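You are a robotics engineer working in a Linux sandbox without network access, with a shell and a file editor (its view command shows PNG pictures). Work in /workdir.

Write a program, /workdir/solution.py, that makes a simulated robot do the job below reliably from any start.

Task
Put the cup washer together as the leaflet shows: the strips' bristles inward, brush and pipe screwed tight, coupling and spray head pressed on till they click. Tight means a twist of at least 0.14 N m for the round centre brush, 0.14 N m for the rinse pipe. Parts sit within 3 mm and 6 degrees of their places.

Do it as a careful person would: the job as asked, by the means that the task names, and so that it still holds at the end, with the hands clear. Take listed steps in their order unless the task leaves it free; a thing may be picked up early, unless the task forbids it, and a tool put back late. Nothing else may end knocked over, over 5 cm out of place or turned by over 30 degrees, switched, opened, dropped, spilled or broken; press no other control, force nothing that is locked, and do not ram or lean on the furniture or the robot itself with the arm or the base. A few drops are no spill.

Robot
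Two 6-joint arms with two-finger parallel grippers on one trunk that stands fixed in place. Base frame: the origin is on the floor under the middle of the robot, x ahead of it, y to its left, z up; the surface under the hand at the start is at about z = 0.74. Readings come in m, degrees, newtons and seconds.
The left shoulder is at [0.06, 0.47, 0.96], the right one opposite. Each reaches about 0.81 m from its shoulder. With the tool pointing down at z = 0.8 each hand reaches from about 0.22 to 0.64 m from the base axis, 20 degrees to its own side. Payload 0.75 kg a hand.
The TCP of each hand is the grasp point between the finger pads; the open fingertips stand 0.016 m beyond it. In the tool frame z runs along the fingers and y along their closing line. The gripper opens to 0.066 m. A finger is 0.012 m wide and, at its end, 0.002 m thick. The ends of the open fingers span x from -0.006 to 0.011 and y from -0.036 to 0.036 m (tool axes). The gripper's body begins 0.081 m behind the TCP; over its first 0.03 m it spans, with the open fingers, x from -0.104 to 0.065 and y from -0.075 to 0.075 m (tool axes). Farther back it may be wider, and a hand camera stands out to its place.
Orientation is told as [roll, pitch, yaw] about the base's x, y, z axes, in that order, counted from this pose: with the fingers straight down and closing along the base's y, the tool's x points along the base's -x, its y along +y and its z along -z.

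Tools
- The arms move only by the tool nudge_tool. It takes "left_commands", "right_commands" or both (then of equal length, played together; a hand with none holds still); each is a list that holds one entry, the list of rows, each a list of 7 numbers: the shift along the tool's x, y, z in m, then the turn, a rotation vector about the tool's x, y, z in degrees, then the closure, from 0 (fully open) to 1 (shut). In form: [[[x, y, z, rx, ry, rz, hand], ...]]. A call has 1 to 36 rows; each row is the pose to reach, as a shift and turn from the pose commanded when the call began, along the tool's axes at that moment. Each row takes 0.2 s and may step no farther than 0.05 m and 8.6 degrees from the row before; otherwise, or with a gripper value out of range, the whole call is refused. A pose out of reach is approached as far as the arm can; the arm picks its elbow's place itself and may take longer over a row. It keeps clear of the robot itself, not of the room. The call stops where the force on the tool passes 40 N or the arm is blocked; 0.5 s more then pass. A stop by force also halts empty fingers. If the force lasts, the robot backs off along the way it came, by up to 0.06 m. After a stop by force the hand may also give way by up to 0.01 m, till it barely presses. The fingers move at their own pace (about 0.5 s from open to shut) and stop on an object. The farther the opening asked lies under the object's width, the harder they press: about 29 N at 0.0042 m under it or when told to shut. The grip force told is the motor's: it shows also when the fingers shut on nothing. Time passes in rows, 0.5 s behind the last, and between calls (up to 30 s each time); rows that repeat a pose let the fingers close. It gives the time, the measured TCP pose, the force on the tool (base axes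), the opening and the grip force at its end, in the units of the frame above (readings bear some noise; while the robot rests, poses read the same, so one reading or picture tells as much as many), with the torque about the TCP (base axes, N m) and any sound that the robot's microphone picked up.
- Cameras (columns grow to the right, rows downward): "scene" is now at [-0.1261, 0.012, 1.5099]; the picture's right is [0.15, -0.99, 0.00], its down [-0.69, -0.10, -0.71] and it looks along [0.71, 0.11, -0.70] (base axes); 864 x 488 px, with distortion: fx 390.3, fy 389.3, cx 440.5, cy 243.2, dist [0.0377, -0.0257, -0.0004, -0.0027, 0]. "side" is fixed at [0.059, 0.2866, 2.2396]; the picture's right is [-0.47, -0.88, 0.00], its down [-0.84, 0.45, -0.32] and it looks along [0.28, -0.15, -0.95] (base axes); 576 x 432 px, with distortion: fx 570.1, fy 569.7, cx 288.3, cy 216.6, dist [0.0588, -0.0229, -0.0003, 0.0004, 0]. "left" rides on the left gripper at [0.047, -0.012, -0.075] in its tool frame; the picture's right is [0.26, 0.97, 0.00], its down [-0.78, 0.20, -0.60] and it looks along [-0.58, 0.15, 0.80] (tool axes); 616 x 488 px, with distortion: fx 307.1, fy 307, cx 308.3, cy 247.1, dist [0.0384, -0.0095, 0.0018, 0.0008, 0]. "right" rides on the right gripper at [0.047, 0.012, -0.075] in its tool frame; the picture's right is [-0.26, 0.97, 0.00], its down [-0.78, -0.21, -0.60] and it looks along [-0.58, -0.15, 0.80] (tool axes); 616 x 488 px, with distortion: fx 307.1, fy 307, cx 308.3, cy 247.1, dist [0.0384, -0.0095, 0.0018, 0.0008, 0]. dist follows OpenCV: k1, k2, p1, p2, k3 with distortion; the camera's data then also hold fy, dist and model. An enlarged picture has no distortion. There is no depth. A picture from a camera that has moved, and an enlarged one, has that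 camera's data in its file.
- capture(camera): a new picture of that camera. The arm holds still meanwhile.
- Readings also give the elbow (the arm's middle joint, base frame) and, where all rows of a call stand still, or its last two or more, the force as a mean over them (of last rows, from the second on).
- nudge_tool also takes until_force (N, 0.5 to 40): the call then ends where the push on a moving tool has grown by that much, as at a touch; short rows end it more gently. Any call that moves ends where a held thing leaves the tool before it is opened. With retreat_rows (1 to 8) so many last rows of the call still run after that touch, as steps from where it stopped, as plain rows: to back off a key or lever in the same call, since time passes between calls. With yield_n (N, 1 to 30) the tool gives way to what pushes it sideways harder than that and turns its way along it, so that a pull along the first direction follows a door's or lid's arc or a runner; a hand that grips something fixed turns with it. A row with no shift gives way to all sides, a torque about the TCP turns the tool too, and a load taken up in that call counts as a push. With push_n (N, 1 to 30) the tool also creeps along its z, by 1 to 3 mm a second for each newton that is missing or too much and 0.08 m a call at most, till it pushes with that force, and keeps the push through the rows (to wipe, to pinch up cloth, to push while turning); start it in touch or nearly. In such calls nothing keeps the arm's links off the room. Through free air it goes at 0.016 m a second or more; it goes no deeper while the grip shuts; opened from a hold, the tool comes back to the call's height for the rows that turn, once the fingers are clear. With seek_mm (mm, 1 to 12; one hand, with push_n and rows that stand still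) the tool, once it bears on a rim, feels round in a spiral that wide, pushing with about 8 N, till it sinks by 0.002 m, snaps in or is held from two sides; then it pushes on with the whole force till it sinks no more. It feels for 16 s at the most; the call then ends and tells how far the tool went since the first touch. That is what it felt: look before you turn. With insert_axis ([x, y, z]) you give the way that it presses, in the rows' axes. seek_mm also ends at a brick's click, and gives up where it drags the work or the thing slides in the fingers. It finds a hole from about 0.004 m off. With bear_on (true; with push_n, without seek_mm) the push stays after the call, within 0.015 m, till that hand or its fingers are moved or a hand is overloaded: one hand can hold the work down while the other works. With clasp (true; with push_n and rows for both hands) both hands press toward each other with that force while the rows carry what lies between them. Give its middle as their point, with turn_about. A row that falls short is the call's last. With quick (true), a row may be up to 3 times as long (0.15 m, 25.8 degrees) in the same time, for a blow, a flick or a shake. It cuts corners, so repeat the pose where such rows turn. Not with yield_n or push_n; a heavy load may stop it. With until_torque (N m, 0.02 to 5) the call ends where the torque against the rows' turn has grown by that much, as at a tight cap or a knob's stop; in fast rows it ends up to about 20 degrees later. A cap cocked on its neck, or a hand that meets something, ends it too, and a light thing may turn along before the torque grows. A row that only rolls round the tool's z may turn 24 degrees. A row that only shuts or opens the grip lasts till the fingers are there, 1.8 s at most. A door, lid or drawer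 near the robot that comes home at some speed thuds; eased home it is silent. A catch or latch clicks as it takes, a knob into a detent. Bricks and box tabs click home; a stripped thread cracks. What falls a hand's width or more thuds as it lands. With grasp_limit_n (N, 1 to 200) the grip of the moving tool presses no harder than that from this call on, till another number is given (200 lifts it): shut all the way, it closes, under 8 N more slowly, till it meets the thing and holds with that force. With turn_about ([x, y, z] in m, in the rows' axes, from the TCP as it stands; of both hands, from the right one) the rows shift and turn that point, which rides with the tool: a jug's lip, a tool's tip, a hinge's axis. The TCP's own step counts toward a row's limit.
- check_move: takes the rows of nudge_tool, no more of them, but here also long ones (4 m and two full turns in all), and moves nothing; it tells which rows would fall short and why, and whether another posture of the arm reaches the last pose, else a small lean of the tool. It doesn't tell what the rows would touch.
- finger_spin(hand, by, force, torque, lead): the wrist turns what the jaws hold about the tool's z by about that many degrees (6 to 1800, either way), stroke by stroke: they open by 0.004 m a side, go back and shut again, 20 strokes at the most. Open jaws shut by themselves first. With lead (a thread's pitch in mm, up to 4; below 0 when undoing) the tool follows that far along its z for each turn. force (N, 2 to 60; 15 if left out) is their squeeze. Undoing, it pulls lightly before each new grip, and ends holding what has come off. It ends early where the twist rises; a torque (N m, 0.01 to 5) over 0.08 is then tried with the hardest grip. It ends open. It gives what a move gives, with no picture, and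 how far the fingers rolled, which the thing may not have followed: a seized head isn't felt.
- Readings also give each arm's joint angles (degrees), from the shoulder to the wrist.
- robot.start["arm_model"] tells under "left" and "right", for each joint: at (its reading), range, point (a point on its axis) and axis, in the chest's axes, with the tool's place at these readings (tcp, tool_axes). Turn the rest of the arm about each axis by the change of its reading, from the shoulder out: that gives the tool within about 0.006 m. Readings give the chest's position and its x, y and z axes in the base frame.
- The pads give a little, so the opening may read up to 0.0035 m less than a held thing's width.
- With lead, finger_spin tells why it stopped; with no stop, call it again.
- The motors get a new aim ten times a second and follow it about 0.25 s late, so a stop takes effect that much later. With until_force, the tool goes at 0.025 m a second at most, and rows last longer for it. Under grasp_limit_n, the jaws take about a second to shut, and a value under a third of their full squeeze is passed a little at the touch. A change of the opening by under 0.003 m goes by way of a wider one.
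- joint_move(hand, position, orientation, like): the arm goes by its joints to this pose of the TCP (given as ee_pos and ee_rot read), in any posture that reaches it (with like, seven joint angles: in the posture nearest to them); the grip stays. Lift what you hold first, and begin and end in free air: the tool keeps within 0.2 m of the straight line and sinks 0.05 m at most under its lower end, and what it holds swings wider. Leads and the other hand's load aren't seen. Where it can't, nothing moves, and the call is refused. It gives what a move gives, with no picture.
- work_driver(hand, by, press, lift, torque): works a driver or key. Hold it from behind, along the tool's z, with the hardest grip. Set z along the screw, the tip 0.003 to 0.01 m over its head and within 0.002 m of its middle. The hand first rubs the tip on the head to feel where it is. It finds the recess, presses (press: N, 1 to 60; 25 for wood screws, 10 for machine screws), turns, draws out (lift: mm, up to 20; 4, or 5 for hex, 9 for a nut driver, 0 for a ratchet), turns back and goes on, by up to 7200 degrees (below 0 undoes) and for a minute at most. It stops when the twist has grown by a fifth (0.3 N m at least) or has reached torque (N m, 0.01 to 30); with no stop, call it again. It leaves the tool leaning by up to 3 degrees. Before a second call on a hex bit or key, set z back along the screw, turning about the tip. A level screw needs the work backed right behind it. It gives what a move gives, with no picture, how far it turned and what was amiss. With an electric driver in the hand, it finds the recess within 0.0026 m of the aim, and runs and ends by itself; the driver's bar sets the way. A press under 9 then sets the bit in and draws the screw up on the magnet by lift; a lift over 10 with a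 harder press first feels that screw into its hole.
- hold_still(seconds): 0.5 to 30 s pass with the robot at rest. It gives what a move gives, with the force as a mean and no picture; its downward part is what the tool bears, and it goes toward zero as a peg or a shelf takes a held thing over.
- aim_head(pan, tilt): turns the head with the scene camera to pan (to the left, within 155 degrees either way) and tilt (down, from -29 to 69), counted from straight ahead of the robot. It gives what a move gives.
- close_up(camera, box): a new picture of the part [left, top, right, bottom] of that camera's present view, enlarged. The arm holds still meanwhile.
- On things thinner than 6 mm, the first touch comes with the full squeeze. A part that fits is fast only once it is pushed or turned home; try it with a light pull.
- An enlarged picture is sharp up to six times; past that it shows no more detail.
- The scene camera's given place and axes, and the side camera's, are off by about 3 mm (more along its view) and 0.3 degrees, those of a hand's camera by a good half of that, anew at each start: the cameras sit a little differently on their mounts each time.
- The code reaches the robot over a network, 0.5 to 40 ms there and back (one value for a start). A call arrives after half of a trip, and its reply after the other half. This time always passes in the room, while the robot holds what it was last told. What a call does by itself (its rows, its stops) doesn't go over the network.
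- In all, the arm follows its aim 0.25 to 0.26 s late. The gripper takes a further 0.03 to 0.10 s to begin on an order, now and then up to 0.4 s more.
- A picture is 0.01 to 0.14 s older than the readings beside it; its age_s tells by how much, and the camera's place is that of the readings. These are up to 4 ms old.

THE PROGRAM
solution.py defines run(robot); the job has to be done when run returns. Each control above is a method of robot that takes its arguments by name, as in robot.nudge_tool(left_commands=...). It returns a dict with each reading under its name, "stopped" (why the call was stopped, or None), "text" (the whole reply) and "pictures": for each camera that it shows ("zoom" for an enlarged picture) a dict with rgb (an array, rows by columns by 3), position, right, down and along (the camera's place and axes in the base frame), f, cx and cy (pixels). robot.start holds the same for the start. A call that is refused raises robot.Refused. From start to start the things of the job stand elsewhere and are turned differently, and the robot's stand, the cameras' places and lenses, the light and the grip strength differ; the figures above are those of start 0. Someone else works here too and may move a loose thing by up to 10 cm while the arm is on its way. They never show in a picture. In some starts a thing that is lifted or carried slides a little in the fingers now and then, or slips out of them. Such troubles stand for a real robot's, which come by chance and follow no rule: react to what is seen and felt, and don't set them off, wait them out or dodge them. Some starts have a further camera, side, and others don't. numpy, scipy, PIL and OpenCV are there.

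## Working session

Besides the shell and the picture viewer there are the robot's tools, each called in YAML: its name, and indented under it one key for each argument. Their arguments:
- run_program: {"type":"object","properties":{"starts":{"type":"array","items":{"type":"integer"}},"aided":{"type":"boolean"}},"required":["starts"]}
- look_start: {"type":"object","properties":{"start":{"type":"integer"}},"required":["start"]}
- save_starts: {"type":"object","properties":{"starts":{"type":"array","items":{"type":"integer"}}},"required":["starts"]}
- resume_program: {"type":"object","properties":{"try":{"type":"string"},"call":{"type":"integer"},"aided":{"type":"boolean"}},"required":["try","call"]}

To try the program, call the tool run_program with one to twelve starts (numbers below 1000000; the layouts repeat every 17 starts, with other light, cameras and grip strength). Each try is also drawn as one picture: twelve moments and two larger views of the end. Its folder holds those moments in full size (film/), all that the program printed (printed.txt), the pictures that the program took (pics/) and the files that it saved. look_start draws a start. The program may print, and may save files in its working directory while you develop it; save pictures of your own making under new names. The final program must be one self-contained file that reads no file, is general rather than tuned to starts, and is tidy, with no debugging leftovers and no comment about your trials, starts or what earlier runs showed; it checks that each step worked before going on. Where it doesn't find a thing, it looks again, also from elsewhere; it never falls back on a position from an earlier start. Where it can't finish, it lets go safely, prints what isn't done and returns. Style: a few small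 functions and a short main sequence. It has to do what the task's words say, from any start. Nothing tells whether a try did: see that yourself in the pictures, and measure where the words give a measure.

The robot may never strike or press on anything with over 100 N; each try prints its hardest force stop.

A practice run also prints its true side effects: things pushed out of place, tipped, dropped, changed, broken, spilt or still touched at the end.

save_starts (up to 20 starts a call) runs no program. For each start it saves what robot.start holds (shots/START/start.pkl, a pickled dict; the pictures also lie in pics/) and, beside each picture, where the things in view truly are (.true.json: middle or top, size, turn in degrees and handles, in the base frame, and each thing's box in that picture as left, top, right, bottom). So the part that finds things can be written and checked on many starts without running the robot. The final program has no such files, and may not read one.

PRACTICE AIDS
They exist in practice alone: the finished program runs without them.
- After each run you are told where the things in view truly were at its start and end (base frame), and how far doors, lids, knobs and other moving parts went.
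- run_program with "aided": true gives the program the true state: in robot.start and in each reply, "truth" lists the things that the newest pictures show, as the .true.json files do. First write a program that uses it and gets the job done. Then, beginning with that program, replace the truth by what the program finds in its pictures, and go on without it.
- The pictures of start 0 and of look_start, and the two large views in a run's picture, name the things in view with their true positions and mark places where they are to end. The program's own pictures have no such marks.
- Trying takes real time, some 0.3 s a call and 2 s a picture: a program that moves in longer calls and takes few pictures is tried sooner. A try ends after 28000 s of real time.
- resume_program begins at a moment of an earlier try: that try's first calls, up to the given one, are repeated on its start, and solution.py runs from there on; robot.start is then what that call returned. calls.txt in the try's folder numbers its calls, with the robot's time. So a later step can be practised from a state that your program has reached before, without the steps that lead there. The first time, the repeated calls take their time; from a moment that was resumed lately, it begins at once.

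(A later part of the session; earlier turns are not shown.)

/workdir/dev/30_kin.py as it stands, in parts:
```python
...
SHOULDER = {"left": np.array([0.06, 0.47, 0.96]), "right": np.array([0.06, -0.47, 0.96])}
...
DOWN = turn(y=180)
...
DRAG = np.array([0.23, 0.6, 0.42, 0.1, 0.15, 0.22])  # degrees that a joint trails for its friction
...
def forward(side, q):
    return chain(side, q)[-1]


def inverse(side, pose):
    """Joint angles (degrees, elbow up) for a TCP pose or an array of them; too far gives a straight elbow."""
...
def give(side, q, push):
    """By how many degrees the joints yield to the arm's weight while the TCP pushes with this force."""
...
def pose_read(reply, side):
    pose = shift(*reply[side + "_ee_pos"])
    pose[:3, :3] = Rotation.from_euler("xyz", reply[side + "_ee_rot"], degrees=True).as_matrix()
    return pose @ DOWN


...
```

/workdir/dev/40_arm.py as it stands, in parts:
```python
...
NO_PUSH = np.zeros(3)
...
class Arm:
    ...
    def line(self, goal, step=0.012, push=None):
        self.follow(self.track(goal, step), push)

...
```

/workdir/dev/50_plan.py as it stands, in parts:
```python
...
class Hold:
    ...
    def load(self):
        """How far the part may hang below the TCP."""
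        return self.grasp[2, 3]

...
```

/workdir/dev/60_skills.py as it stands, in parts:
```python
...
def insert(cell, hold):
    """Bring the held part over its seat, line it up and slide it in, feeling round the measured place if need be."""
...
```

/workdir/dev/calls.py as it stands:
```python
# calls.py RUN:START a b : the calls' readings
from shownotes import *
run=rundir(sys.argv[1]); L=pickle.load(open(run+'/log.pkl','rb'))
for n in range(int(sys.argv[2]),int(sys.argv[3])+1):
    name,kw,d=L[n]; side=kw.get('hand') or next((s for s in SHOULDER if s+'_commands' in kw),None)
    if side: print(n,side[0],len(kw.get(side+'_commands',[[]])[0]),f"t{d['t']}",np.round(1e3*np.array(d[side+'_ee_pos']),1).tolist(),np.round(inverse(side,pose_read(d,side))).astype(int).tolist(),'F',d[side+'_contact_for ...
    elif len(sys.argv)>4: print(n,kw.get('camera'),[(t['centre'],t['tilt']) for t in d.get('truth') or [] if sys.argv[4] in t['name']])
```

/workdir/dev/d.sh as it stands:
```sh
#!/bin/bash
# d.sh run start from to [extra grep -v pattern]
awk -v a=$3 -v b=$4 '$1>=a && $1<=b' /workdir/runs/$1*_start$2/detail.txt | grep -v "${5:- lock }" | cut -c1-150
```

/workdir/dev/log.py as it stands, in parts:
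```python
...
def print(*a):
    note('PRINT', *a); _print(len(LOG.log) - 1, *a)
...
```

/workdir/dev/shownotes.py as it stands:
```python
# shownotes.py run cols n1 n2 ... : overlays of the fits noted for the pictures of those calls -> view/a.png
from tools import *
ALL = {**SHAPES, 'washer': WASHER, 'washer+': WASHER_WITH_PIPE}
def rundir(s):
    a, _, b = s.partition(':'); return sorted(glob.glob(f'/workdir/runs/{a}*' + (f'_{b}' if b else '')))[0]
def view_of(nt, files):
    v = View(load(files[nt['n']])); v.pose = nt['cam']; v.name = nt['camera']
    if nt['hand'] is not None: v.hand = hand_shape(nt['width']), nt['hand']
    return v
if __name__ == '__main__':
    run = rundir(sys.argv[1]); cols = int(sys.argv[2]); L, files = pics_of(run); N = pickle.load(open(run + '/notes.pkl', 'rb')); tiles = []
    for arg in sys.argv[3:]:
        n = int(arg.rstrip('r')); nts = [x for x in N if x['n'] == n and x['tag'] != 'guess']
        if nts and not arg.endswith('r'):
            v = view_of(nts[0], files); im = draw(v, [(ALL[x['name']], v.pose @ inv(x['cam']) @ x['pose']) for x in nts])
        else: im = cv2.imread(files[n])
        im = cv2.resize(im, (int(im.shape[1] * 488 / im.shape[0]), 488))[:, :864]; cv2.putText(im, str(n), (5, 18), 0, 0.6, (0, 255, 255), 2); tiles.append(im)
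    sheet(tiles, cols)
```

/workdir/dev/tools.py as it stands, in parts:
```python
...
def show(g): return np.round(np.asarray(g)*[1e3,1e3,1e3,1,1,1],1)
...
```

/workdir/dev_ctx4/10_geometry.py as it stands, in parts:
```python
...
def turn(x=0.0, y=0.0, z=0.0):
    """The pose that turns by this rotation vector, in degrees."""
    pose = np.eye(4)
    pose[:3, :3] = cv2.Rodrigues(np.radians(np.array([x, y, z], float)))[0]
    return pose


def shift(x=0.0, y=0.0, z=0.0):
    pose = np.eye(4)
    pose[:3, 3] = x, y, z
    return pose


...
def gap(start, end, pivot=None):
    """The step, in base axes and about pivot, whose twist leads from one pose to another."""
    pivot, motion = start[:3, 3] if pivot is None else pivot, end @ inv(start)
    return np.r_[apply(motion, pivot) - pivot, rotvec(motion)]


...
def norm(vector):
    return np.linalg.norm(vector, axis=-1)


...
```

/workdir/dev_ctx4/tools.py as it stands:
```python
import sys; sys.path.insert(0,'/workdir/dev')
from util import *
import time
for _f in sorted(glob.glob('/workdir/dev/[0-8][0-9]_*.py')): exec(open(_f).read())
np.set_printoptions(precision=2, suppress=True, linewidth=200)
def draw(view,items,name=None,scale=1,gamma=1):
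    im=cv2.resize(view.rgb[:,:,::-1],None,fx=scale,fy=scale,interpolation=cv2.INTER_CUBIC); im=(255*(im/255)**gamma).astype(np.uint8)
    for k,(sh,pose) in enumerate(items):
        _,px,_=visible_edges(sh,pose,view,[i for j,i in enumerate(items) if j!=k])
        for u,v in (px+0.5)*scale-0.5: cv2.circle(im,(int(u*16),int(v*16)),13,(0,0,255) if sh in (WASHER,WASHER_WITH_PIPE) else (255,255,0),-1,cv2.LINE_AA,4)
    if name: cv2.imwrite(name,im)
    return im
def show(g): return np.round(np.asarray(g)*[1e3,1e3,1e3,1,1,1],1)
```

```bash
cd /workdir; export OMP_NUM_THREADS=1; sed -i "s/(f'_{b}' if b/(f'_start{b}' if b/" dev/shownotes.py; python3 dev/calls.py 019:52 355 370 'brush strip'; python3 dev/shownotes.py 019:52 3 358 359 360 368 369 370
```

```text
355 scene [([0.614, 0.34, 0.826], 2), ([0.416, 0.078, 0.844], 1), ([0.354, 0.094, 0.844], 0), ([0.32, 0.022, 0.976], 4)]
356 l 4 t646.1 [328.8, 29.0, 1038.9] [-70, 39, 40, 32, 106, 87] F [0.0, -0.6, 0.1] w 0.0226 33.2 
357 l 6 t648.1 [329.1, 29.5, 1027.3] [-70, 39, 43, 31, 104, 86] F [2.3, -4.1, 0.6] w 0.0226 33.3 
358 left [([0.614, 0.34, 0.826], 2), ([0.416, 0.078, 0.844], 1), ([0.354, 0.094, 0.844], 0), ([0.32, 0.024, 0.965], 4)]
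359 right [([0.614, 0.34, 0.826], 2), ([0.416, 0.078, 0.844], 1), ([0.354, 0.094, 0.844], 0), ([0.32, 0.024, 0.965], 4)]
360 scene [([0.614, 0.34, 0.826], 2), ([0.416, 0.078, 0.844], 1), ([0.354, 0.094, 0.844], 0), ([0.32, 0.024, 0.965], 4)]
361 l 5 t650.9 [329.7, 30.5, 1026.7] [-70, 37, 46, 31, 102, 85] F [1.1, -2.7, 7.6] w 0.0226 32.6 
362 l 4 t652.2 [330.0, 30.0, 1027.0] [-70, 38, 45, 31, 103, 85] F [0.4, -1.5, 4.2] w 0.0226 32.9 
363 l 4 t653.5 [330.1, 30.1, 1026.9] [-70, 38, 45, 31, 103, 85] F [1.2, -0.6, 6.3] w 0.0226 32.6 
364 l 4 t654.8 [330.6, 30.8, 1026.7] [-70, 38, 45, 32, 103, 85] F [0.0, 0.2, 11.6] w 0.0226 33.5 
365 l 4 t656.1 [330.6, 30.9, 1026.8] [-70, 38, 45, 32, 103, 85] F [1.9, -3.1, 3.5] w 0.0226 32.7 
366 l 3 t658.3 [330.2, 30.8, 1026.7] [-70, 38, 45, 31, 103, 85] F [-0.8, 0.7, -0.2] w 0.0318 0.0 
367 l 6 t660.0 [330.5, 29.3, 1051.8] [-70, 40, 36, 32, 108, 89] F [1.6, -2.8, 1.2] w 0.0318 0.1 
368 left [([0.614, 0.34, 0.826], 2), ([0.416, 0.078, 0.844], 1), ([0.354, 0.094, 0.844], 0), ([0.186, -0.251, 0.012], 90)]
369 right [([0.614, 0.34, 0.826], 2), ([0.416, 0.078, 0.844], 1), ([0.354, 0.094, 0.844], 0), ([0.186, -0.251, 0.012], 90)]
370 scene [([0.614, 0.34, 0.826], 2), ([0.416, 0.078, 0.844], 1), ([0.354, 0.094, 0.844], 0), ([0.186, -0.251, 0.012], 90)]
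```

View /workdir/view/a.png

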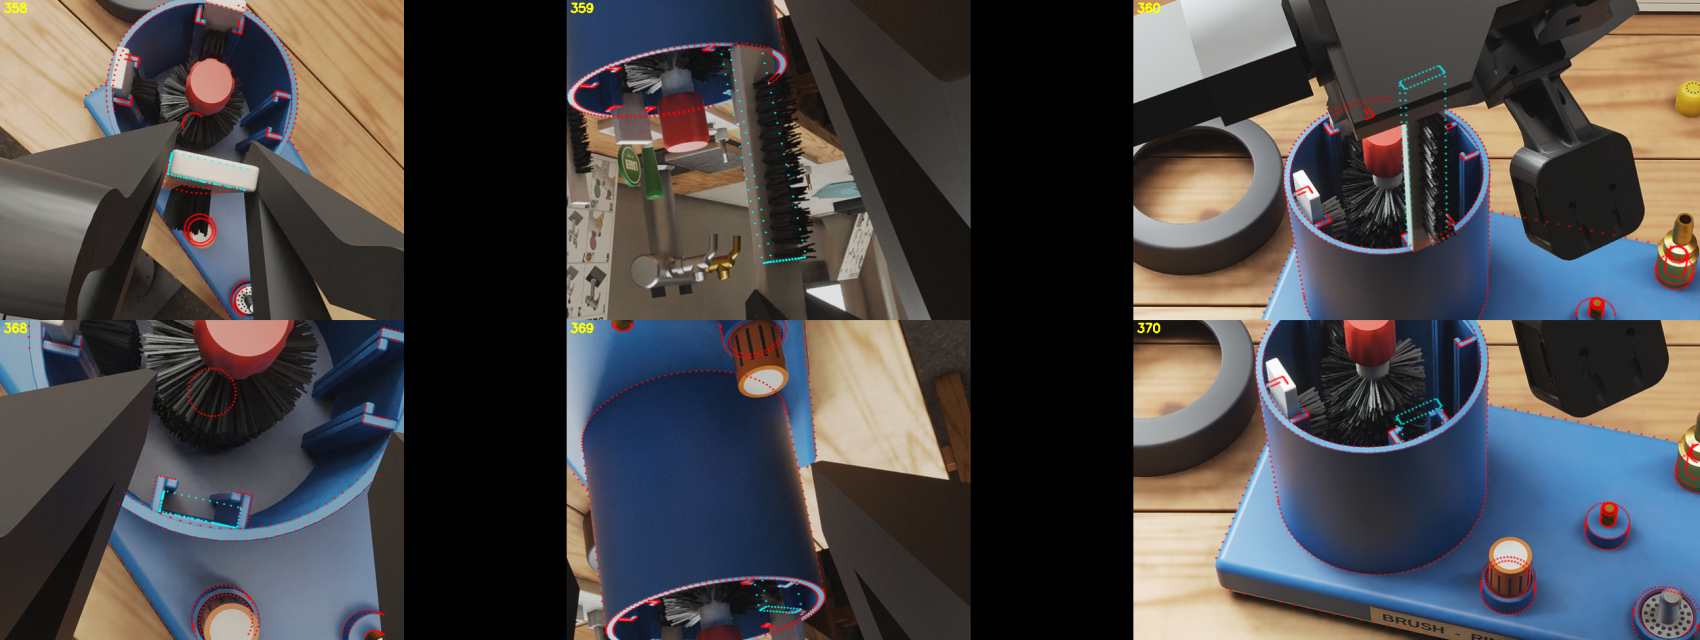

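```bash
cd /workdir; export OMP_NUM_THREADS=1; dev/d.sh 019 53 0 530 ' lock \| refine\| slid\| spot\| held\| dragged\| = \| entered\| inspected' | cut -c1-110; echo; dev/d.sh 019 58 150 192 | cut -c1-110;  dev/d.sh 019 60 150 190 ' slid\| refine' | cut -c1-110; dev/d.sh 019 66 0 125 ' slid\| refine' | cut -c1-130
```

```text
14 t24 STEP cage
15 t24 plan 2.75 ['nipple', 'boss', 'boss', 'nipple', 'nipple', 'socket'] 26 ['sieve', 'rest', 'head']
15 t24 aside sieve right [0.268 0.116]
22 t58 took right sieve 0.0104 0.012
38 t93 plan 2.28 ['nipple', 'boss', 'boss', 'boss'] 19 ['rest', 'head']
38 t93 aside rest right [0.352 -0.376]
44 t105 took right rest 0.0243 0.026
60 t134 plan 2.13 ['nipple', 'boss', 'boss', 'boss'] 19 ['head']
60 t134 aside head right [0.292 -0.22]
69 t153 took right head 0.0226 0.024
83 t183 plan 1.99 ['nipple', 'boss', 'boss', 'nipple'] 19 []
83 t183 plan 2.11 ['boss', 'nipple', 'boss', 'boss', 'nipple'] 19 []
89 t199 took left boss 0.0254 0.0256
96 t213 towed [1 3.4 0 0 0 -0.7]
96 t213 plan 1.99 ['nipple', 'boss', 'boss', 'nipple'] 18 []
103 t227 took left nipple 0.0254 0.0142
103 t227 PRINT Trouble: the fingers missed the nipple
123 t274 STEP cage
124 t274 plan 1.99 ['nipple', 'boss', 'boss', 'nipple'] 18 []
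130 t289 took left nipple 0.0143 0.0142
138 t304 towed [5.1 9.1 -0 0 0 -0]
138 t304 plan 1.9 ['boss', 'boss', 'boss'] 16 []
138 t304 plan 2.21 ['nipple', 'boss', 'nipple', 'boss', 'boss', 'nipple'] 19 []
145 t321 took left nipple 0.0147 0.0142
153 t334 towed [-0.3 5 0 0 0 -1.1]
153 t334 plan 2.19 ['boss', 'nipple', 'boss', 'nipple', 'nipple'] 23 []
153 t334 plan 2.23 ['nipple', 'boss', 'nipple', 'boss', 'boss', 'nipple'] 19 []
160 t350 took left nipple 0.0147 0.0142
167 t363 towed [2.1 8.9 -0 0 0 -1.4]
167 t363 plan 2.11 ['boss', 'nipple', 'boss', 'boss', 'nipple'] 20 ['cage']
167 t363 aside cage left [0.328 0.152]
175 t380 took left cage 0.0221 0.024
186 t403 plan 1.99 ['boss', 'nipple', 'boss', 'boss', 'nipple'] 20 []
186 t403 plan 2.19 ['nipple', 'boss', 'nipple', 'boss', 'boss', 'boss'] 21 []
193 t419 took left nipple 0.0147 0.0142
200 t432 towed [0.6 1.4 -0 0 0 -0.7]
200 t432 plan 2.14 ['boss', 'nipple', 'nipple', 'boss', 'boss', 'boss'] 20 []
200 t432 plan 2.24 ['nipple', 'nipple', 'boss', 'nipple', 'boss', 'boss', 'nipple', 'nipple'] 22 []
206 t445 took left nipple 0.0143 0.0142
214 t459 towed [0.5 4 0 0 0 -1.3]
214 t459 plan 2.21 ['nipple', 'boss', 'nipple', 'boss', 'boss', 'nipple', 'nipple'] 21 []
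222 t474 took left nipple 0.0143 0.0142
230 t488 towed [-1.8 -2.6 0 0 0 -0.3]
230 t488 plan 2.1 ['boss', 'nipple', 'boss', 'nipple', 'boss', 'boss'] 22 []
230 t488 plan 2.05 ['nipple', 'nipple', 'nipple', 'boss', 'boss', 'nipple'] 20 []
240 t508 took left nipple 0.0253 0.0142
240 t508 PRINT Trouble: the fingers missed the nipple
251 t522 STEP cage
252 t522 plan 2.74 ['boss', 'nipple', 'boss'] 11 ['coupling']
252 t522 aside coupling left [0.376 0.068]
260 t543 took left coupling 0.0266 0.028
273 t569 plan 2.63 ['boss', 'nipple', 'boss'] 11 []
281 t584 took left boss 0.0255 0.0256
290 t602 towed [1.4 -1.7 -0 0 0 0.2]
290 t602 plan 2.81 ['boss', 'nipple', 'nipple', 'nipple', 'boss', 'boss'] 9 []
297 t615 took left boss 0.0255 0.0256
304 t628 towed [-5.9 -8.5 -0 0 0 -0.1]
304 t628 plan 2.43 ['nipple', 'socket'] 6 []
310 t640 took left nipple 0.0147 0.0142
319 t657 towed [-7.4 -3.9 -0 0 0 0.5]
319 t657 plan 2.44 ['socket', 'nipple'] 5 []
326 t671 took left socket 0.0318 0.031
334 t687 towed [-0.7 -2.2 -0 0 0 -0.8]
334 t687 plan 2.24 ['nipple'] 3 []
341 t701 took left nipple 0.0147 0.0142
349 t716 towed [-1.3 -5.2 -0 0 0 0.8]
349 t716 hold cage left 30 0.024
356 t730 took left cage 0.0221 0.024
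382 t775 STEP sieve
383 t775 hold sieve left 10 0.012
390 t790 took left sieve 0.0104 0.012
454 t881 STEP coupling
455 t881 hold coupling left 0 0.028
462 t895 took left coupling 0.0266 0.028
483 t930 HEARD heard: snap
483 t930 pressed 8 [0.5 0.1 -1.3 0 -0 0] True
489 t948 STEP brush
490 t948 plan 3.45 [] 1 []
490 t948 hold brush right 40 0.026
497 t960 took right brush 0.0248 0.026
527 t1007 PRINT Trouble: the brush is out of reach for screwing

150 t285 took left socket 0.0309 0.031
151 t287 dragged [2.1 -1.1 0 -0.3 -0.4 -0.4] [-5.65 5.66 -8.88e-15] 0.0309
152 t289 dragged [2.5 -1.7 0.4 -0.3 -0.5 -0.5] [-6.18 5.95 -8.88e-15] 0.0309
153 t291 dragged [1.4 -1.5 0.4 -0.1 -0.5 -0.5] [-6.8 6.37 -8.88e-15] 0.0309
154 t293 dragged [1.1 -0.8 0.7 -0 -0.4 -0.3] [-7.14 6.75 -8.88e-15] 0.0309
155 t295 dragged [1.2 -1.9 0.8 0 -0.4 -0.4] [-7.42 6.96 -8.88e-15] 0.0309
161 t306 towed [3.3 -2.1 -0 0 0 -0.6]
161 t306 hold brush left 20 0.026
163 t311 spot l brush 0.29 [-16.6 2.7 0.9 -0.1 -0.7 -0]
163 t311 PRINT Trouble: the brush is not where it was seen
174 t323 STEP brush
175 t323 hold brush left 20 0.026
177 t339 spot l brush 0.35 [-8.8 22 8.4 -1.7 0.5 -0]
177 t339 PRINT Trouble: the brush is not where it was seen
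188 t352 STEP brush
189 t352 hold brush left 20 0.026
191 t361 spot l brush 0.34 [-0.2 29.8 2.3 0.9 -1.5 0]
191 t361 PRINT Trouble: the brush is not where it was seen
151 t294 spot r coupling 0.75 [0.1 0.7 0.1 0 -0.1 0]
153 t297 took right coupling 0.0272 0.028
158 t312 held r coupling 0.45 [1.1 0.9 -29.9 -4 -3 -0.2]
162 t317 lock r washer 0.90
163 t317 lock l washer 0.69
164 t317 lock s washer 0.81
164 t317 inspected [-0.2 -0.3 0.5] lean [0 -0] yaw -0 0.22
169 t335 spot r coupling 0.75 [-0.7 -0.5 0.5 0.1 -0.2 0]
173 t340 spot r coupling 0.70 [0.4 1 0.3 0.3 -0.2 0]
176 t345 PRINT Trouble: the fingers do not get round the coupling
185 t358 lock s washer 0.87
187 t358 STEP coupling
188 t358 lock s washer 0.87
190 t366 spot r coupling 0.73 [-0 0.4 0.5 0.2 -0.3 0]
5 t4 lock s washer 0.87
7 t9 lock l washer 0.77
10 t18 lock r washer 0.71
12 t23 lock s washer 0.88
14 t23 STEP cage
15 t23 lock s washer 0.87
15 t23 plan 1.8 ['socket', 'nipple'] 10 ['coupling', 'ring']
15 t23 aside coupling left [0.292 0.284]
17 t50 spot l coupling 0.75 [0.7 1.1 1.7 -0.1 0 -0]
20 t53 spot l coupling 0.76 [-0.3 -0.6 0.7 -0.1 0 -0]
23 t58 took left coupling 0.0269 0.028
26 t70 HEARD heard: thud
27 t71 STOPPED stopped in row 1 (left hand): the held thing left the tool; the commanded pose is now the measured one
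27 t71 PRINT Trouble: stopped in row 1 (left hand): the held thing left the tool; the commanded pose is now the measured one
36 t87 lock s washer 0.87
38 t87 STEP cage
39 t87 lock s washer 0.87
39 t87 plan 1.92 ['socket', 'boss', 'socket'] 8 ['ring']
39 t87 aside ring left [0.436 0.356]
41 t106 spot l ring 0.94 [-0.6 -2.3 0.2 -0 -0 0]
43 t108 spot l ring 0.89 [0.1 0 -0 0 -0 -0]
46 t112 took left ring 0.0192 0.021
60 t140 plan 1.75 ['socket', 'boss', 'socket'] 8 []
62 t148 lock r washer 0.77
66 t153 lock r washer 0.80
70 t159 took right socket 0.0318 0.031
71 t160 dragged [13.7 -13.2 -0.6 0.1 -0.5 -1.6] [-5.68 5.64 0] 0.0318
72 t162 STOPPED stopped in row 7 (right hand): the arm was blocked; the commanded pose is now the measured one
72 t162 PRINT Trouble: stopped in row 7 (right hand): the arm was blocked; the commanded pose is now the measured one
81 t176 lock s washer 0.84
81 t176 surprise [-14.8 31.3 -0.4 0 0.1 -1.1]
83 t176 STEP cage
84 t176 lock s washer 0.87
84 t176 plan 1.55 ['boss', 'nipple'] 7 []
86 t186 lock l washer 0.74
89 t190 lock l washer 0.66
91 t193 took left boss 0.0256 0.0256
92 t195 dragged [5.2 6 -0.2 -0 -0.2 0.8] [-5.66 5.65 0] 0.0257
93 t196 dragged [6.4 5.6 -0.1 -0 -0.4 0.5] [-6.96 4.15 0] 0.0257
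94 t198 dragged [4.7 3.9 -0 0.1 -0.2 0.3] [-8.55 2.76 0] 0.0257
95 t200 dragged [1.4 2.1 0.1 0.1 -0.1 0.1] [-9.72 1.79 0] 0.0256
96 t202 dragged [-0.1 0.3 -0 0.3 0 -0.1] [-10.1 1.27 0] 0.0256
102 t213 lock s washer 0.86
102 t213 towed [2.8 -1.9 -0 0 0 0.7]
102 t213 hold cage left 20 0.024
104 t221 spot l cage 0.71 [1.1 -3.6 2 -0.1 -0 -0]
106 t222 spot l cage 0.72 [-0.5 0.4 0.9 -0.1 -0 0]
109 t227 PRINT Trouble: the fingers do not get round the cage
118 t241 lock s washer 0.86
120 t241 STEP cage
121 t241 lock s washer 0.86
121 t241 hold cage left 20 0.024
123 t258 spot l cage 0.72 [-0 -0 -0.1 -0.1 -0 -0]
125 t260 spot l cage 0.72 [-0.1 -0.2 0.3 -0.1 -0 -0]
```

```bash
cd /workdir; export OMP_NUM_THREADS=1; python3 dev/calls.py 019:66 22 38 coupling; python3 dev/calls.py 019:66 69 73; python3 dev/calls.py 019:66 103 110; python3 dev/calls.py 019:60 153 158 coupling;  python3 dev/calls.py 019:60 172 177
```

```text
22 l 4 t56.5 [301.7, 142.3, 760.5] [-57, 32, 106, 11, 44, -99] F [-0.5, 0.9, -0.5] w 0.044 0.1 
23 l 3 t57.9 [302.6, 142.1, 760.8] [-57, 32, 106, 11, 44, -99] F [0.4, -0.4, 0.6] w 0.0269 32.7 
24 l 5 t59.4 [301.5, 142.8, 773.4] [-57, 30, 106, 10, 46, -98] F [-0.8, 0.9, -1.3] w 0.0269 33.4 
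25 l 12 t62.4 [299.8, 139.6, 980.4] [-57, 11, 91, 6, 79, -90] F [1.6, -0.7, -1.1] w 0.0269 33.2 
26 l 36 t70.1 [287.2, 278.8, 889.4] [-34, 4, 121, -10, 64, 150] F [0.0, -1.0, 0.9] w 0.0 26.0 
27 l 7 t70.8 [285.9, 280.5, 884.4] [-34, 4, 121, -10, 64, 150] F [0.7, -0.2, -0.6] w 0.0 25.7 stopped in row 1 (left hand): the held thing left the tool; 
28 l 4 t72.2 [286.2, 280.5, 885.1] [-34, 4, 121, -10, 64, 150] F [0.6, 0.6, -0.6] w 0.0 26.3 
29 l 3 t73.5 [286.4, 280.3, 885.3] [-34, 4, 121, -10, 64, 150] F [0.7, -0.4, -1.7] w 0.02 0.1 
30 r 4 t74.8 [274.3, -547.5, 1078.7] [-19, -24, 110, -1, 95, 3] F [0.7, 0.0, -0.2] w 0.066 0.0 
31 r 3 t76.0 [274.3, -547.5, 1078.7] [-19, -24, 110, -1, 95, 3] F [0.5, -1.5, 0.0] w 0.066 0.1 
32 l 7 t77.9 [286.6, 279.1, 967.0] [-34, -3, 113, -10, 79, 148] F [1.1, -1.3, -0.5] w 0.02 0.1 
33 l 33 t85.1 [279.4, 541.8, 1084.5] [22, -23, 109, -5, 96, 1] F [-1.4, -0.5, -1.7] w 0.02 0.1 
34 l 0 t85.9 [279.3, 550.2, 1079.0] [20, -23, 110, 0, 94, 0] F [0.6, 1.8, 0.0] w 0.02 0.1 
35 r 0 t86.7 [277.8, -548.3, 1076.1] [-20, -24, 110, 0, 94, 0] F [-1.3, 0.9, -1.0] w 0.066 0.0 
36 scene [([0.285, 0.277, 0.768], 0)]
37 scene [([0.285, 0.277, 0.768], 0)]
38 scene [([0.285, 0.277, 0.768], 0)]
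69 r 4 t157.2 [513.0, 9.1, 794.2] [38, 60, 51, 40, 48, -69] F [-1.4, -1.1, 0.0] w 0.047 0.0 
70 r 3 t158.6 [513.3, 9.0, 794.2] [38, 60, 51, 40, 48, -69] F [0.0, 0.1, 2.2] w 0.0318 33.1 
71 r 7 t160.5 [512.7, 9.9, 793.6] [39, 59, 54, 40, 45, -68] F [7.2, -8.8, 0.4] w 0.0318 33.0 
72 r 9 t162.4 [496.3, 28.1, 793.5] [41, 58, 55, 40, 42, -65] F [0.6, 2.6, -0.5] w 0.0318 33.1 stopped in row 7 (right hand): the arm was blocked; the comm
73 l 4 t163.7 [279.6, 540.9, 1083.5] [21, -23, 109, -4, 96, 0] F [-0.2, 0.3, -0.6] w 0.0291 0.1 
103 l 29 t220.6 [434.0, -52.5, 814.8] [-53, 58, 44, -6, 60, 7] F [-2.1, 3.3, -2.2] w 0.0396 0.2 
105 l 5 t222.5 [437.2, -56.0, 798.6] [-53, 61, 42, -6, 59, 7] F [-2.4, 4.9, 0.1] w 0.0396 0.1 
107 l 5 t224.2 [435.9, -55.0, 780.0] [-53, 62, 43, -6, 57, 7] F [-2.8, 2.7, 1.1] w 0.0396 0.0 
108 l 4 t225.7 [436.9, -56.5, 777.0] [-53, 63, 43, -6, 56, 7] F [2.2, -3.1, 0.1] w 0.0396 0.1 
109 l 4 t227.0 [434.6, -54.0, 774.9] [-53, 63, 43, -6, 57, 7] F [-2.0, 2.4, 0.4] w 0.0396 0.3 
110 l 4 t228.4 [434.9, -54.5, 775.4] [-53, 63, 43, -6, 57, 7] F [-1.5, 2.4, 0.6] w 0.0396 0.0 
153 r 3 t297.3 [254.6, -47.1, 761.1] [66, 38, 93, -1, 46, 143] F [-0.8, -0.9, 0.9] w 0.0272 32.4 
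154 r 5 t298.8 [254.8, -48.4, 772.7] [66, 37, 93, -2, 48, 143] F [0.6, -0.5, -1.7] w 0.0272 33.3 
155 r 12 t301.7 [255.4, -48.6, 981.9] [66, 20, 77, -1, 80, 143] F [1.0, 1.5, -1.1] w 0.0112 32.7 
156 r 17 t305.7 [450.3, -64.6, 848.3] [47, 48, 55, -1, 75, 95] F [-1.2, 1.4, 6.2] w 0.0116 32.8 
157 l 23 t311.5 [170.7, -25.2, 988.6] [-92, 26, 77, 43, 77, -93] F [0.0, 1.5, -1.0] w 0.0324 0.0 
158 right [([0.45, -0.07, 0.809], 4)]
172 r 4 t339.7 [450.0, -67.0, 850.8] [46, 47, 56, -1, 75, 95] F [0.4, 0.2, -0.6] w 0.0444 0.0 
174 r 8 t342.3 [450.6, -64.8, 800.2] [46, 51, 59, -1, 67, 95] F [0.7, 1.5, -0.3] w 0.0444 0.0 
175 r 4 t343.6 [447.1, -66.8, 796.3] [47, 51, 59, -2, 67, 95] F [-1.4, -1.6, -0.6] w 0.0444 0.0 
176 r 4 t344.9 [447.4, -65.7, 797.4] [47, 51, 59, -1, 67, 95] F [1.6, 1.7, -0.6] w 0.0444 0.2 
177 l 4 t346.2 [276.7, 554.6, 1082.3] [20, -23, 109, 2, 96, -1] F [-0.9, -1.0, -1.1] w 0.0324 0.1 
```

```bash
cd /workdir; export OMP_NUM_THREADS=1; cat > dev/moves.py <<'E'
from shownotes import *
def moves(run):
    L=pickle.load(open(run+'/log.pkl','rb')); out=[]
    for side in SHOULDER:
        cmd=None; prev=None; ok=True; b0=None
        for n,(name,kw,d) in enumerate(L):
            if name=='joint_move' and kw['hand']==side:
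                cmd=shift(*kw['position']); cmd[:3,:3]=Rotation.from_euler('xyz',kw['orientation'],degrees=True).as_matrix(); cmd=cmd@DOWN; ok=True; prev=inverse(side,pose_read(d,side))
            if name=='nudge_tool' and side+'_commands' in kw and cmd is not None:
                R=kw[side+'_commands'][0]; P=[cmd@shift(*r[:3])@turn(*r[3:6]) for r in R]; Q=inverse(side,np.array(P)); c0=inverse(side,cmd); cmd=P[-1]; read=inverse(side,pose_read(d,side))
                if d['stopped']: ok=False
                if ok and len(R)>=4 and len(kw)==1 and np.abs(Q[-2]-Q[-3]).max()<1e-3:
                    out.append(dict(n=n,side=side,Q=Q,c0=c0,prev=prev,read=read,g=give(side,read,NO_PUSH),bias=d['bias'][side],w=d[side+'_gripper_width'],held=d[side+'_grasp_force']>5,F=d[side+'_contact_force']))
                prev=read
    return out
if __name__=='__main__':
  for run in sorted(glob.glob('runs/01[89]*')):
    M=moves(run)
    for side in SHOULDER:
        m=[x for x in M if x['side']==side and not x['held']]; line=[]
        for j in range(6):
            way=np.array([(x['Q'][-2]-x['Q'][-1])[j]/DRAG[j] for x in m]); lag=np.array([(x['Q'][-2]-x['g']-x['read'])[j] for x in m]); mv=np.array([(x['read']-x['prev'])[j] for x in m])
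            k=(abs(way)>0.95)&(mv*way>0.15); A=np.c_[way[k],np.ones(k.sum())]; c=np.linalg.lstsq(A,lag[k],rcond=None)[0]; line.append(f'{c[0]:.2f}{c[1]:+.2f}~{(lag[k]-A@c).std():.2f}')
        print(run[-7:],side[0],len(m),' '.join(line))
E
python3 dev/moves.py; cat > /tmp/a.py <<'E'
import sys; sys.path.insert(0,'/workdir/dev')
from moves import *
for r,ns in (('019:66',(103,105,107,108,109)),('019:60',(172,174,175,176))):
    for x in moves(rundir(r)):
        if x['n'] in ns:
            tgt=x['Q'][-1]-x['g']-x['bias']; print(x['n'],'move',(tgt-x['prev']).round(2),'err',(x['read']-tgt).round(2),'bias',x['bias'].round(2),show(gap(forward(x['side'],tgt),forward(x['side'],x['read'])))[:3])
E
python3 /tmp/a.py
```

```text
start38 l 88 0.23+0.09~0.20 0.65-0.10~0.30 0.38+0.04~0.24 0.10+0.01~0.10 0.17-0.00~0.21 0.27+0.02~0.22
start38 r 97 0.18-0.11~0.27 0.61-0.09~0.38 0.36-0.02~0.39 0.09-0.00~0.12 0.16-0.01~0.23 0.21-0.04~0.24
start52 l 68 0.16+0.08~0.22 0.62-0.03~0.30 0.37-0.11~0.33 0.12+0.06~0.13 0.12+0.12~0.23 0.22+0.01~0.21
start52 r 102 0.32+0.08~0.19 0.56-0.16~0.25 0.48+0.19~0.27 0.04+0.01~0.19 0.12-0.11~0.23 0.28+0.00~0.29
start53 l 144 0.15+0.07~0.25 0.74-0.11~0.29 0.30+0.03~0.41 0.12-0.05~0.15 0.17+0.00~0.28 0.28+0.01~0.20
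start53 r 44 0.33-0.05~0.12 0.63-0.06~0.26 0.46+0.07~0.31 0.16-0.01~0.13 0.10-0.04~0.21 0.29-0.03~0.20
start58 l 49 0.21+0.07~0.20 0.68-0.08~0.27 0.45+0.00~0.27 0.12-0.03~0.13 0.19-0.04~0.23 0.25-0.03~0.21
start58 r 22 0.23-0.04~0.10 0.58-0.08~0.27 0.50-0.09~0.24 0.10+0.04~0.13 0.11-0.02~0.18 0.34-0.06~0.15
start60 l 79 0.32-0.01~0.26 0.59-0.09~0.30 0.52-0.04~0.29 0.09-0.07~0.19 0.17+0.01~0.23 0.24+0.00~0.22
start60 r 108 0.30+0.07~0.26 0.63-0.08~0.28 0.42-0.12~0.37 0.10+0.03~0.15 0.15+0.05~0.25 0.22+0.01~0.22
start66 l 76 0.06+0.35~0.20 0.69-0.11~0.26 0.30+0.08~0.32 0.11+0.02~0.15 0.13-0.06~0.25 0.17+0.04~0.19
start66 r 32 0.16-0.10~0.22 0.46+0.01~0.30 0.31+0.18~0.28 0.08+0.05~0.16 0.14-0.09~0.23 0.15+0.01~0.26
103 move [-73.8   82.1  -65.55  -2.41 -36.21   7.12] err [-0.   -0.24  0.22 -0.01  0.25  0.15] bias [ 0.06 -0.16  0.26 -0.05  0.02  0.14] [-0.8  0.9  1. ]
105 move [-0.11  2.65 -1.86 -0.   -1.08 -0.22] err [ 0.07 -0.01 -0.19  0.26  0.25 -0.07] bias [ 0.06 -0.07  0.17 -0.05 -0.08  0.08] [1.2 0.8 0.9]
107 move [-0.07  1.34  1.23 -0.36 -2.7   0.2 ] err [ 0.08 -0.17  0.06  0.05  0.35 -0.  ] bias [ 0.05 -0.07  0.25 -0.05 -0.18  0.11] [0.2 1.3 1.1]
108 move [-0.08  0.17 -0.06 -0.05 -0.35  0.  ] err [ 0.06  0.31 -0.23  0.02 -0.25 -0.05] bias [ 0.03  0.    0.22 -0.07 -0.32  0.11] [ 1.2 -0.2 -1.9]
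109 move [-0.06 -0.32  0.22 -0.02  0.25  0.05] err [ 0.08  0.32 -0.01 -0.1   0.47  0.27] bias [ 0.02 -0.13  0.28 -0.07 -0.22  0.11] [-1.1  2.3 -4. ]
172 move [ 0.19  0.23 -0.19 -0.06 -0.16  0.22] err [-0.19  0.19 -0.31  0.05  0.14 -0.22] bias [-0.04  0.09 -0.19  0.03  0.   -0.19] [ 1.6 -0.7 -0.2]
174 move [ 0.2   3.46  3.23  0.02 -7.02  0.21] err [-0.18  0.35 -0.47  0.2  -0.08 -0.11] bias [ 0.03  0.02 -0.07  0.01 -0.05 -0.1 ] [ 2.   0.5 -1.1]
175 move [ 0.18 -0.36  0.46 -0.2   0.07  0.11] err [ 0.06  0.37  0.29 -0.18 -0.11 -0.03] bias [ 0.06 -0.13  0.12  0.01 -0.02 -0.09] [-1.5 -1.6 -5. ]
176 move [-0.06 -0.37 -0.28  0.18  0.11  0.03] err [ 0.05  0.33  0.13  0.02 -0.14 -0.11] bias [ 0.04 -0.27  0.01  0.08  0.01 -0.07] [-1.2 -0.5 -3.9]
```

```bash
cd /workdir; export OMP_NUM_THREADS=1; cat > /tmp/a.py <<'E'
import sys; sys.path.insert(0,'/workdir/dev')
from moves import *
M=[x for r in sorted(glob.glob('runs/01[89]*')) for x in moves(r) if not x['held']]
for x in M:
    x['tgt']=x['Q'][-1]-x['g']-x['bias']; x['e']=show(gap(forward(x['side'],x['tgt']),forward(x['side'],x['read']))); x['mv']=x['tgt']-x['prev']; x['way']=(x['Q'][-2]-x['Q'][-1])/DRAG
M=[x for x in M if abs(x['way']).max()>0.5 and x['w']<0.06]
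for lab,f in (('small',lambda x:abs(x['mv']).max()<1),('mid',lambda x:1<=abs(x['mv']).max()<10),('big',lambda x:abs(x['mv']).max()>=10)):
    E=np.array([x['e'] for x in M if f(x)]); print(lab,len(E),'mean',E.mean(0),'std',E.std(0),'p50/90',np.percentile(norm(E[:,:3]),[50,90]))
for j in range(5):
    print('joint',j)
    for lo,hi in ((0.1,0.2),(0.2,0.35),(0.35,0.6),(0.6,1.5),(1.5,200)):
        S=[x for x in M if lo<abs(x['mv'][j])<=hi and x['way'][j]*np.sign(x['mv'][j])>0.9]
        for sg in (1,-1):
            e=np.array([(x['read']-x['tgt'])[j]*sg for x in S if np.sign(x['mv'][j])==sg]); st=np.mean([abs(x['read']-x['prev'])[j]<0.08 for x in S if np.sign(x['mv'][j])==sg]) if len(e) else 0
            if len(e): print(f'   {lo}-{hi} {sg:+d} n{len(e)} over {e.mean():+.2f}~{e.std():.2f} stuck {st:.2f}',end='')
        print()
E
python3 /tmp/a.py
```

```text
small 145 mean [ 0.07 -0.03 -0.4   0.03  0.01 -0.02] std [1.02 0.96 1.66 0.21 0.21 0.15] p50/90 [1.7  3.54]
mid 317 mean [ 0.   -0.03 -0.83  0.01  0.05 -0.01] std [1.02 1.07 2.04 0.21 0.18 0.17] p50/90 [1.85 4.04]
big 346 mean [-0.35 -0.17  0.41 -0.   -0.1  -0.03] std [1.3  1.39 2.3  0.24 0.28 0.24] p50/90 [2.37 4.48]
joint 0
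   0.1-0.2 +1 n32 over -0.09~0.08 stuck 0.75   0.1-0.2 -1 n26 over -0.10~0.06 stuck 0.81
   0.2-0.35 +1 n25 over -0.13~0.10 stuck 0.32   0.2-0.35 -1 n17 over -0.08~0.13 stuck 0.18
   0.35-0.6 +1 n12 over -0.13~0.13 stuck 0.00   0.35-0.6 -1 n3 over -0.10~0.04 stuck 0.00
   0.6-1.5 +1 n5 over -0.34~0.33 stuck 0.20   0.6-1.5 -1 n9 over -0.13~0.17 stuck 0.00
   1.5-200 +1 n97 over -0.06~0.28 stuck 0.00   1.5-200 -1 n79 over -0.02~0.29 stuck 0.00
joint 1
   0.1-0.2 +1 n22 over -0.00~0.18 stuck 0.50   0.1-0.2 -1 n26 over -0.10~0.06 stuck 0.73
   0.2-0.35 +1 n23 over -0.00~0.20 stuck 0.22   0.2-0.35 -1 n12 over -0.18~0.13 stuck 0.58
   0.35-0.6 +1 n16 over -0.08~0.32 stuck 0.06   0.35-0.6 -1 n18 over -0.19~0.17 stuck 0.28
   0.6-1.5 +1 n41 over +0.02~0.22 stuck 0.00   0.6-1.5 -1 n36 over -0.22~0.28 stuck 0.03
   1.5-200 +1 n259 over -0.00~0.27 stuck 0.00   1.5-200 -1 n259 over +0.05~0.43 stuck 0.00
joint 2
   0.1-0.2 +1 n21 over +0.03~0.21 stuck 0.10   0.1-0.2 -1 n20 over +0.13~0.27 stuck 0.30
   0.2-0.35 +1 n23 over +0.17~0.28 stuck 0.04   0.2-0.35 -1 n33 over +0.02~0.26 stuck 0.12
   0.35-0.6 +1 n31 over +0.04~0.35 stuck 0.13   0.35-0.6 -1 n38 over +0.12~0.26 stuck 0.03
   0.6-1.5 +1 n52 over +0.04~0.31 stuck 0.00   0.6-1.5 -1 n42 over +0.02~0.25 stuck 0.00
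   1.5-200 +1 n203 over -0.01~0.30 stuck 0.00   1.5-200 -1 n153 over +0.03~0.47 stuck 0.00
joint 3
   0.1-0.2 +1 n22 over +0.01~0.15 stuck 0.32   0.1-0.2 -1 n19 over +0.05~0.18 stuck 0.16
   0.2-0.35 +1 n27 over +0.04~0.14 stuck 0.00   0.2-0.35 -1 n27 over -0.04~0.12 stuck 0.07
   0.35-0.6 +1 n21 over +0.04~0.19 stuck 0.05   0.35-0.6 -1 n24 over +0.03~0.18 stuck 0.04
   0.6-1.5 +1 n31 over +0.03~0.19 stuck 0.00   0.6-1.5 -1 n35 over +0.02~0.23 stuck 0.00
   1.5-200 +1 n121 over -0.02~0.21 stuck 0.00   1.5-200 -1 n89 over -0.05~0.16 stuck 0.00
joint 4
   0.1-0.2 +1 n20 over +0.06~0.17 stuck 0.15   0.1-0.2 -1 n23 over +0.16~0.24 stuck 0.09
   0.2-0.35 +1 n17 over +0.07~0.21 stuck 0.12   0.2-0.35 -1 n17 over +0.11~0.23 stuck 0.06
   0.35-0.6 +1 n9 over -0.09~0.22 stuck 0.11   0.35-0.6 -1 n8 over +0.10~0.23 stuck 0.00
   0.6-1.5 +1 n1 over -0.17~0.00 stuck 0.00   0.6-1.5 -1 n9 over +0.03~0.21 stuck 0.00
   1.5-200 +1 n300 over -0.01~0.27 stuck 0.00   1.5-200 -1 n329 over -0.02~0.25 stuck 0.00
```

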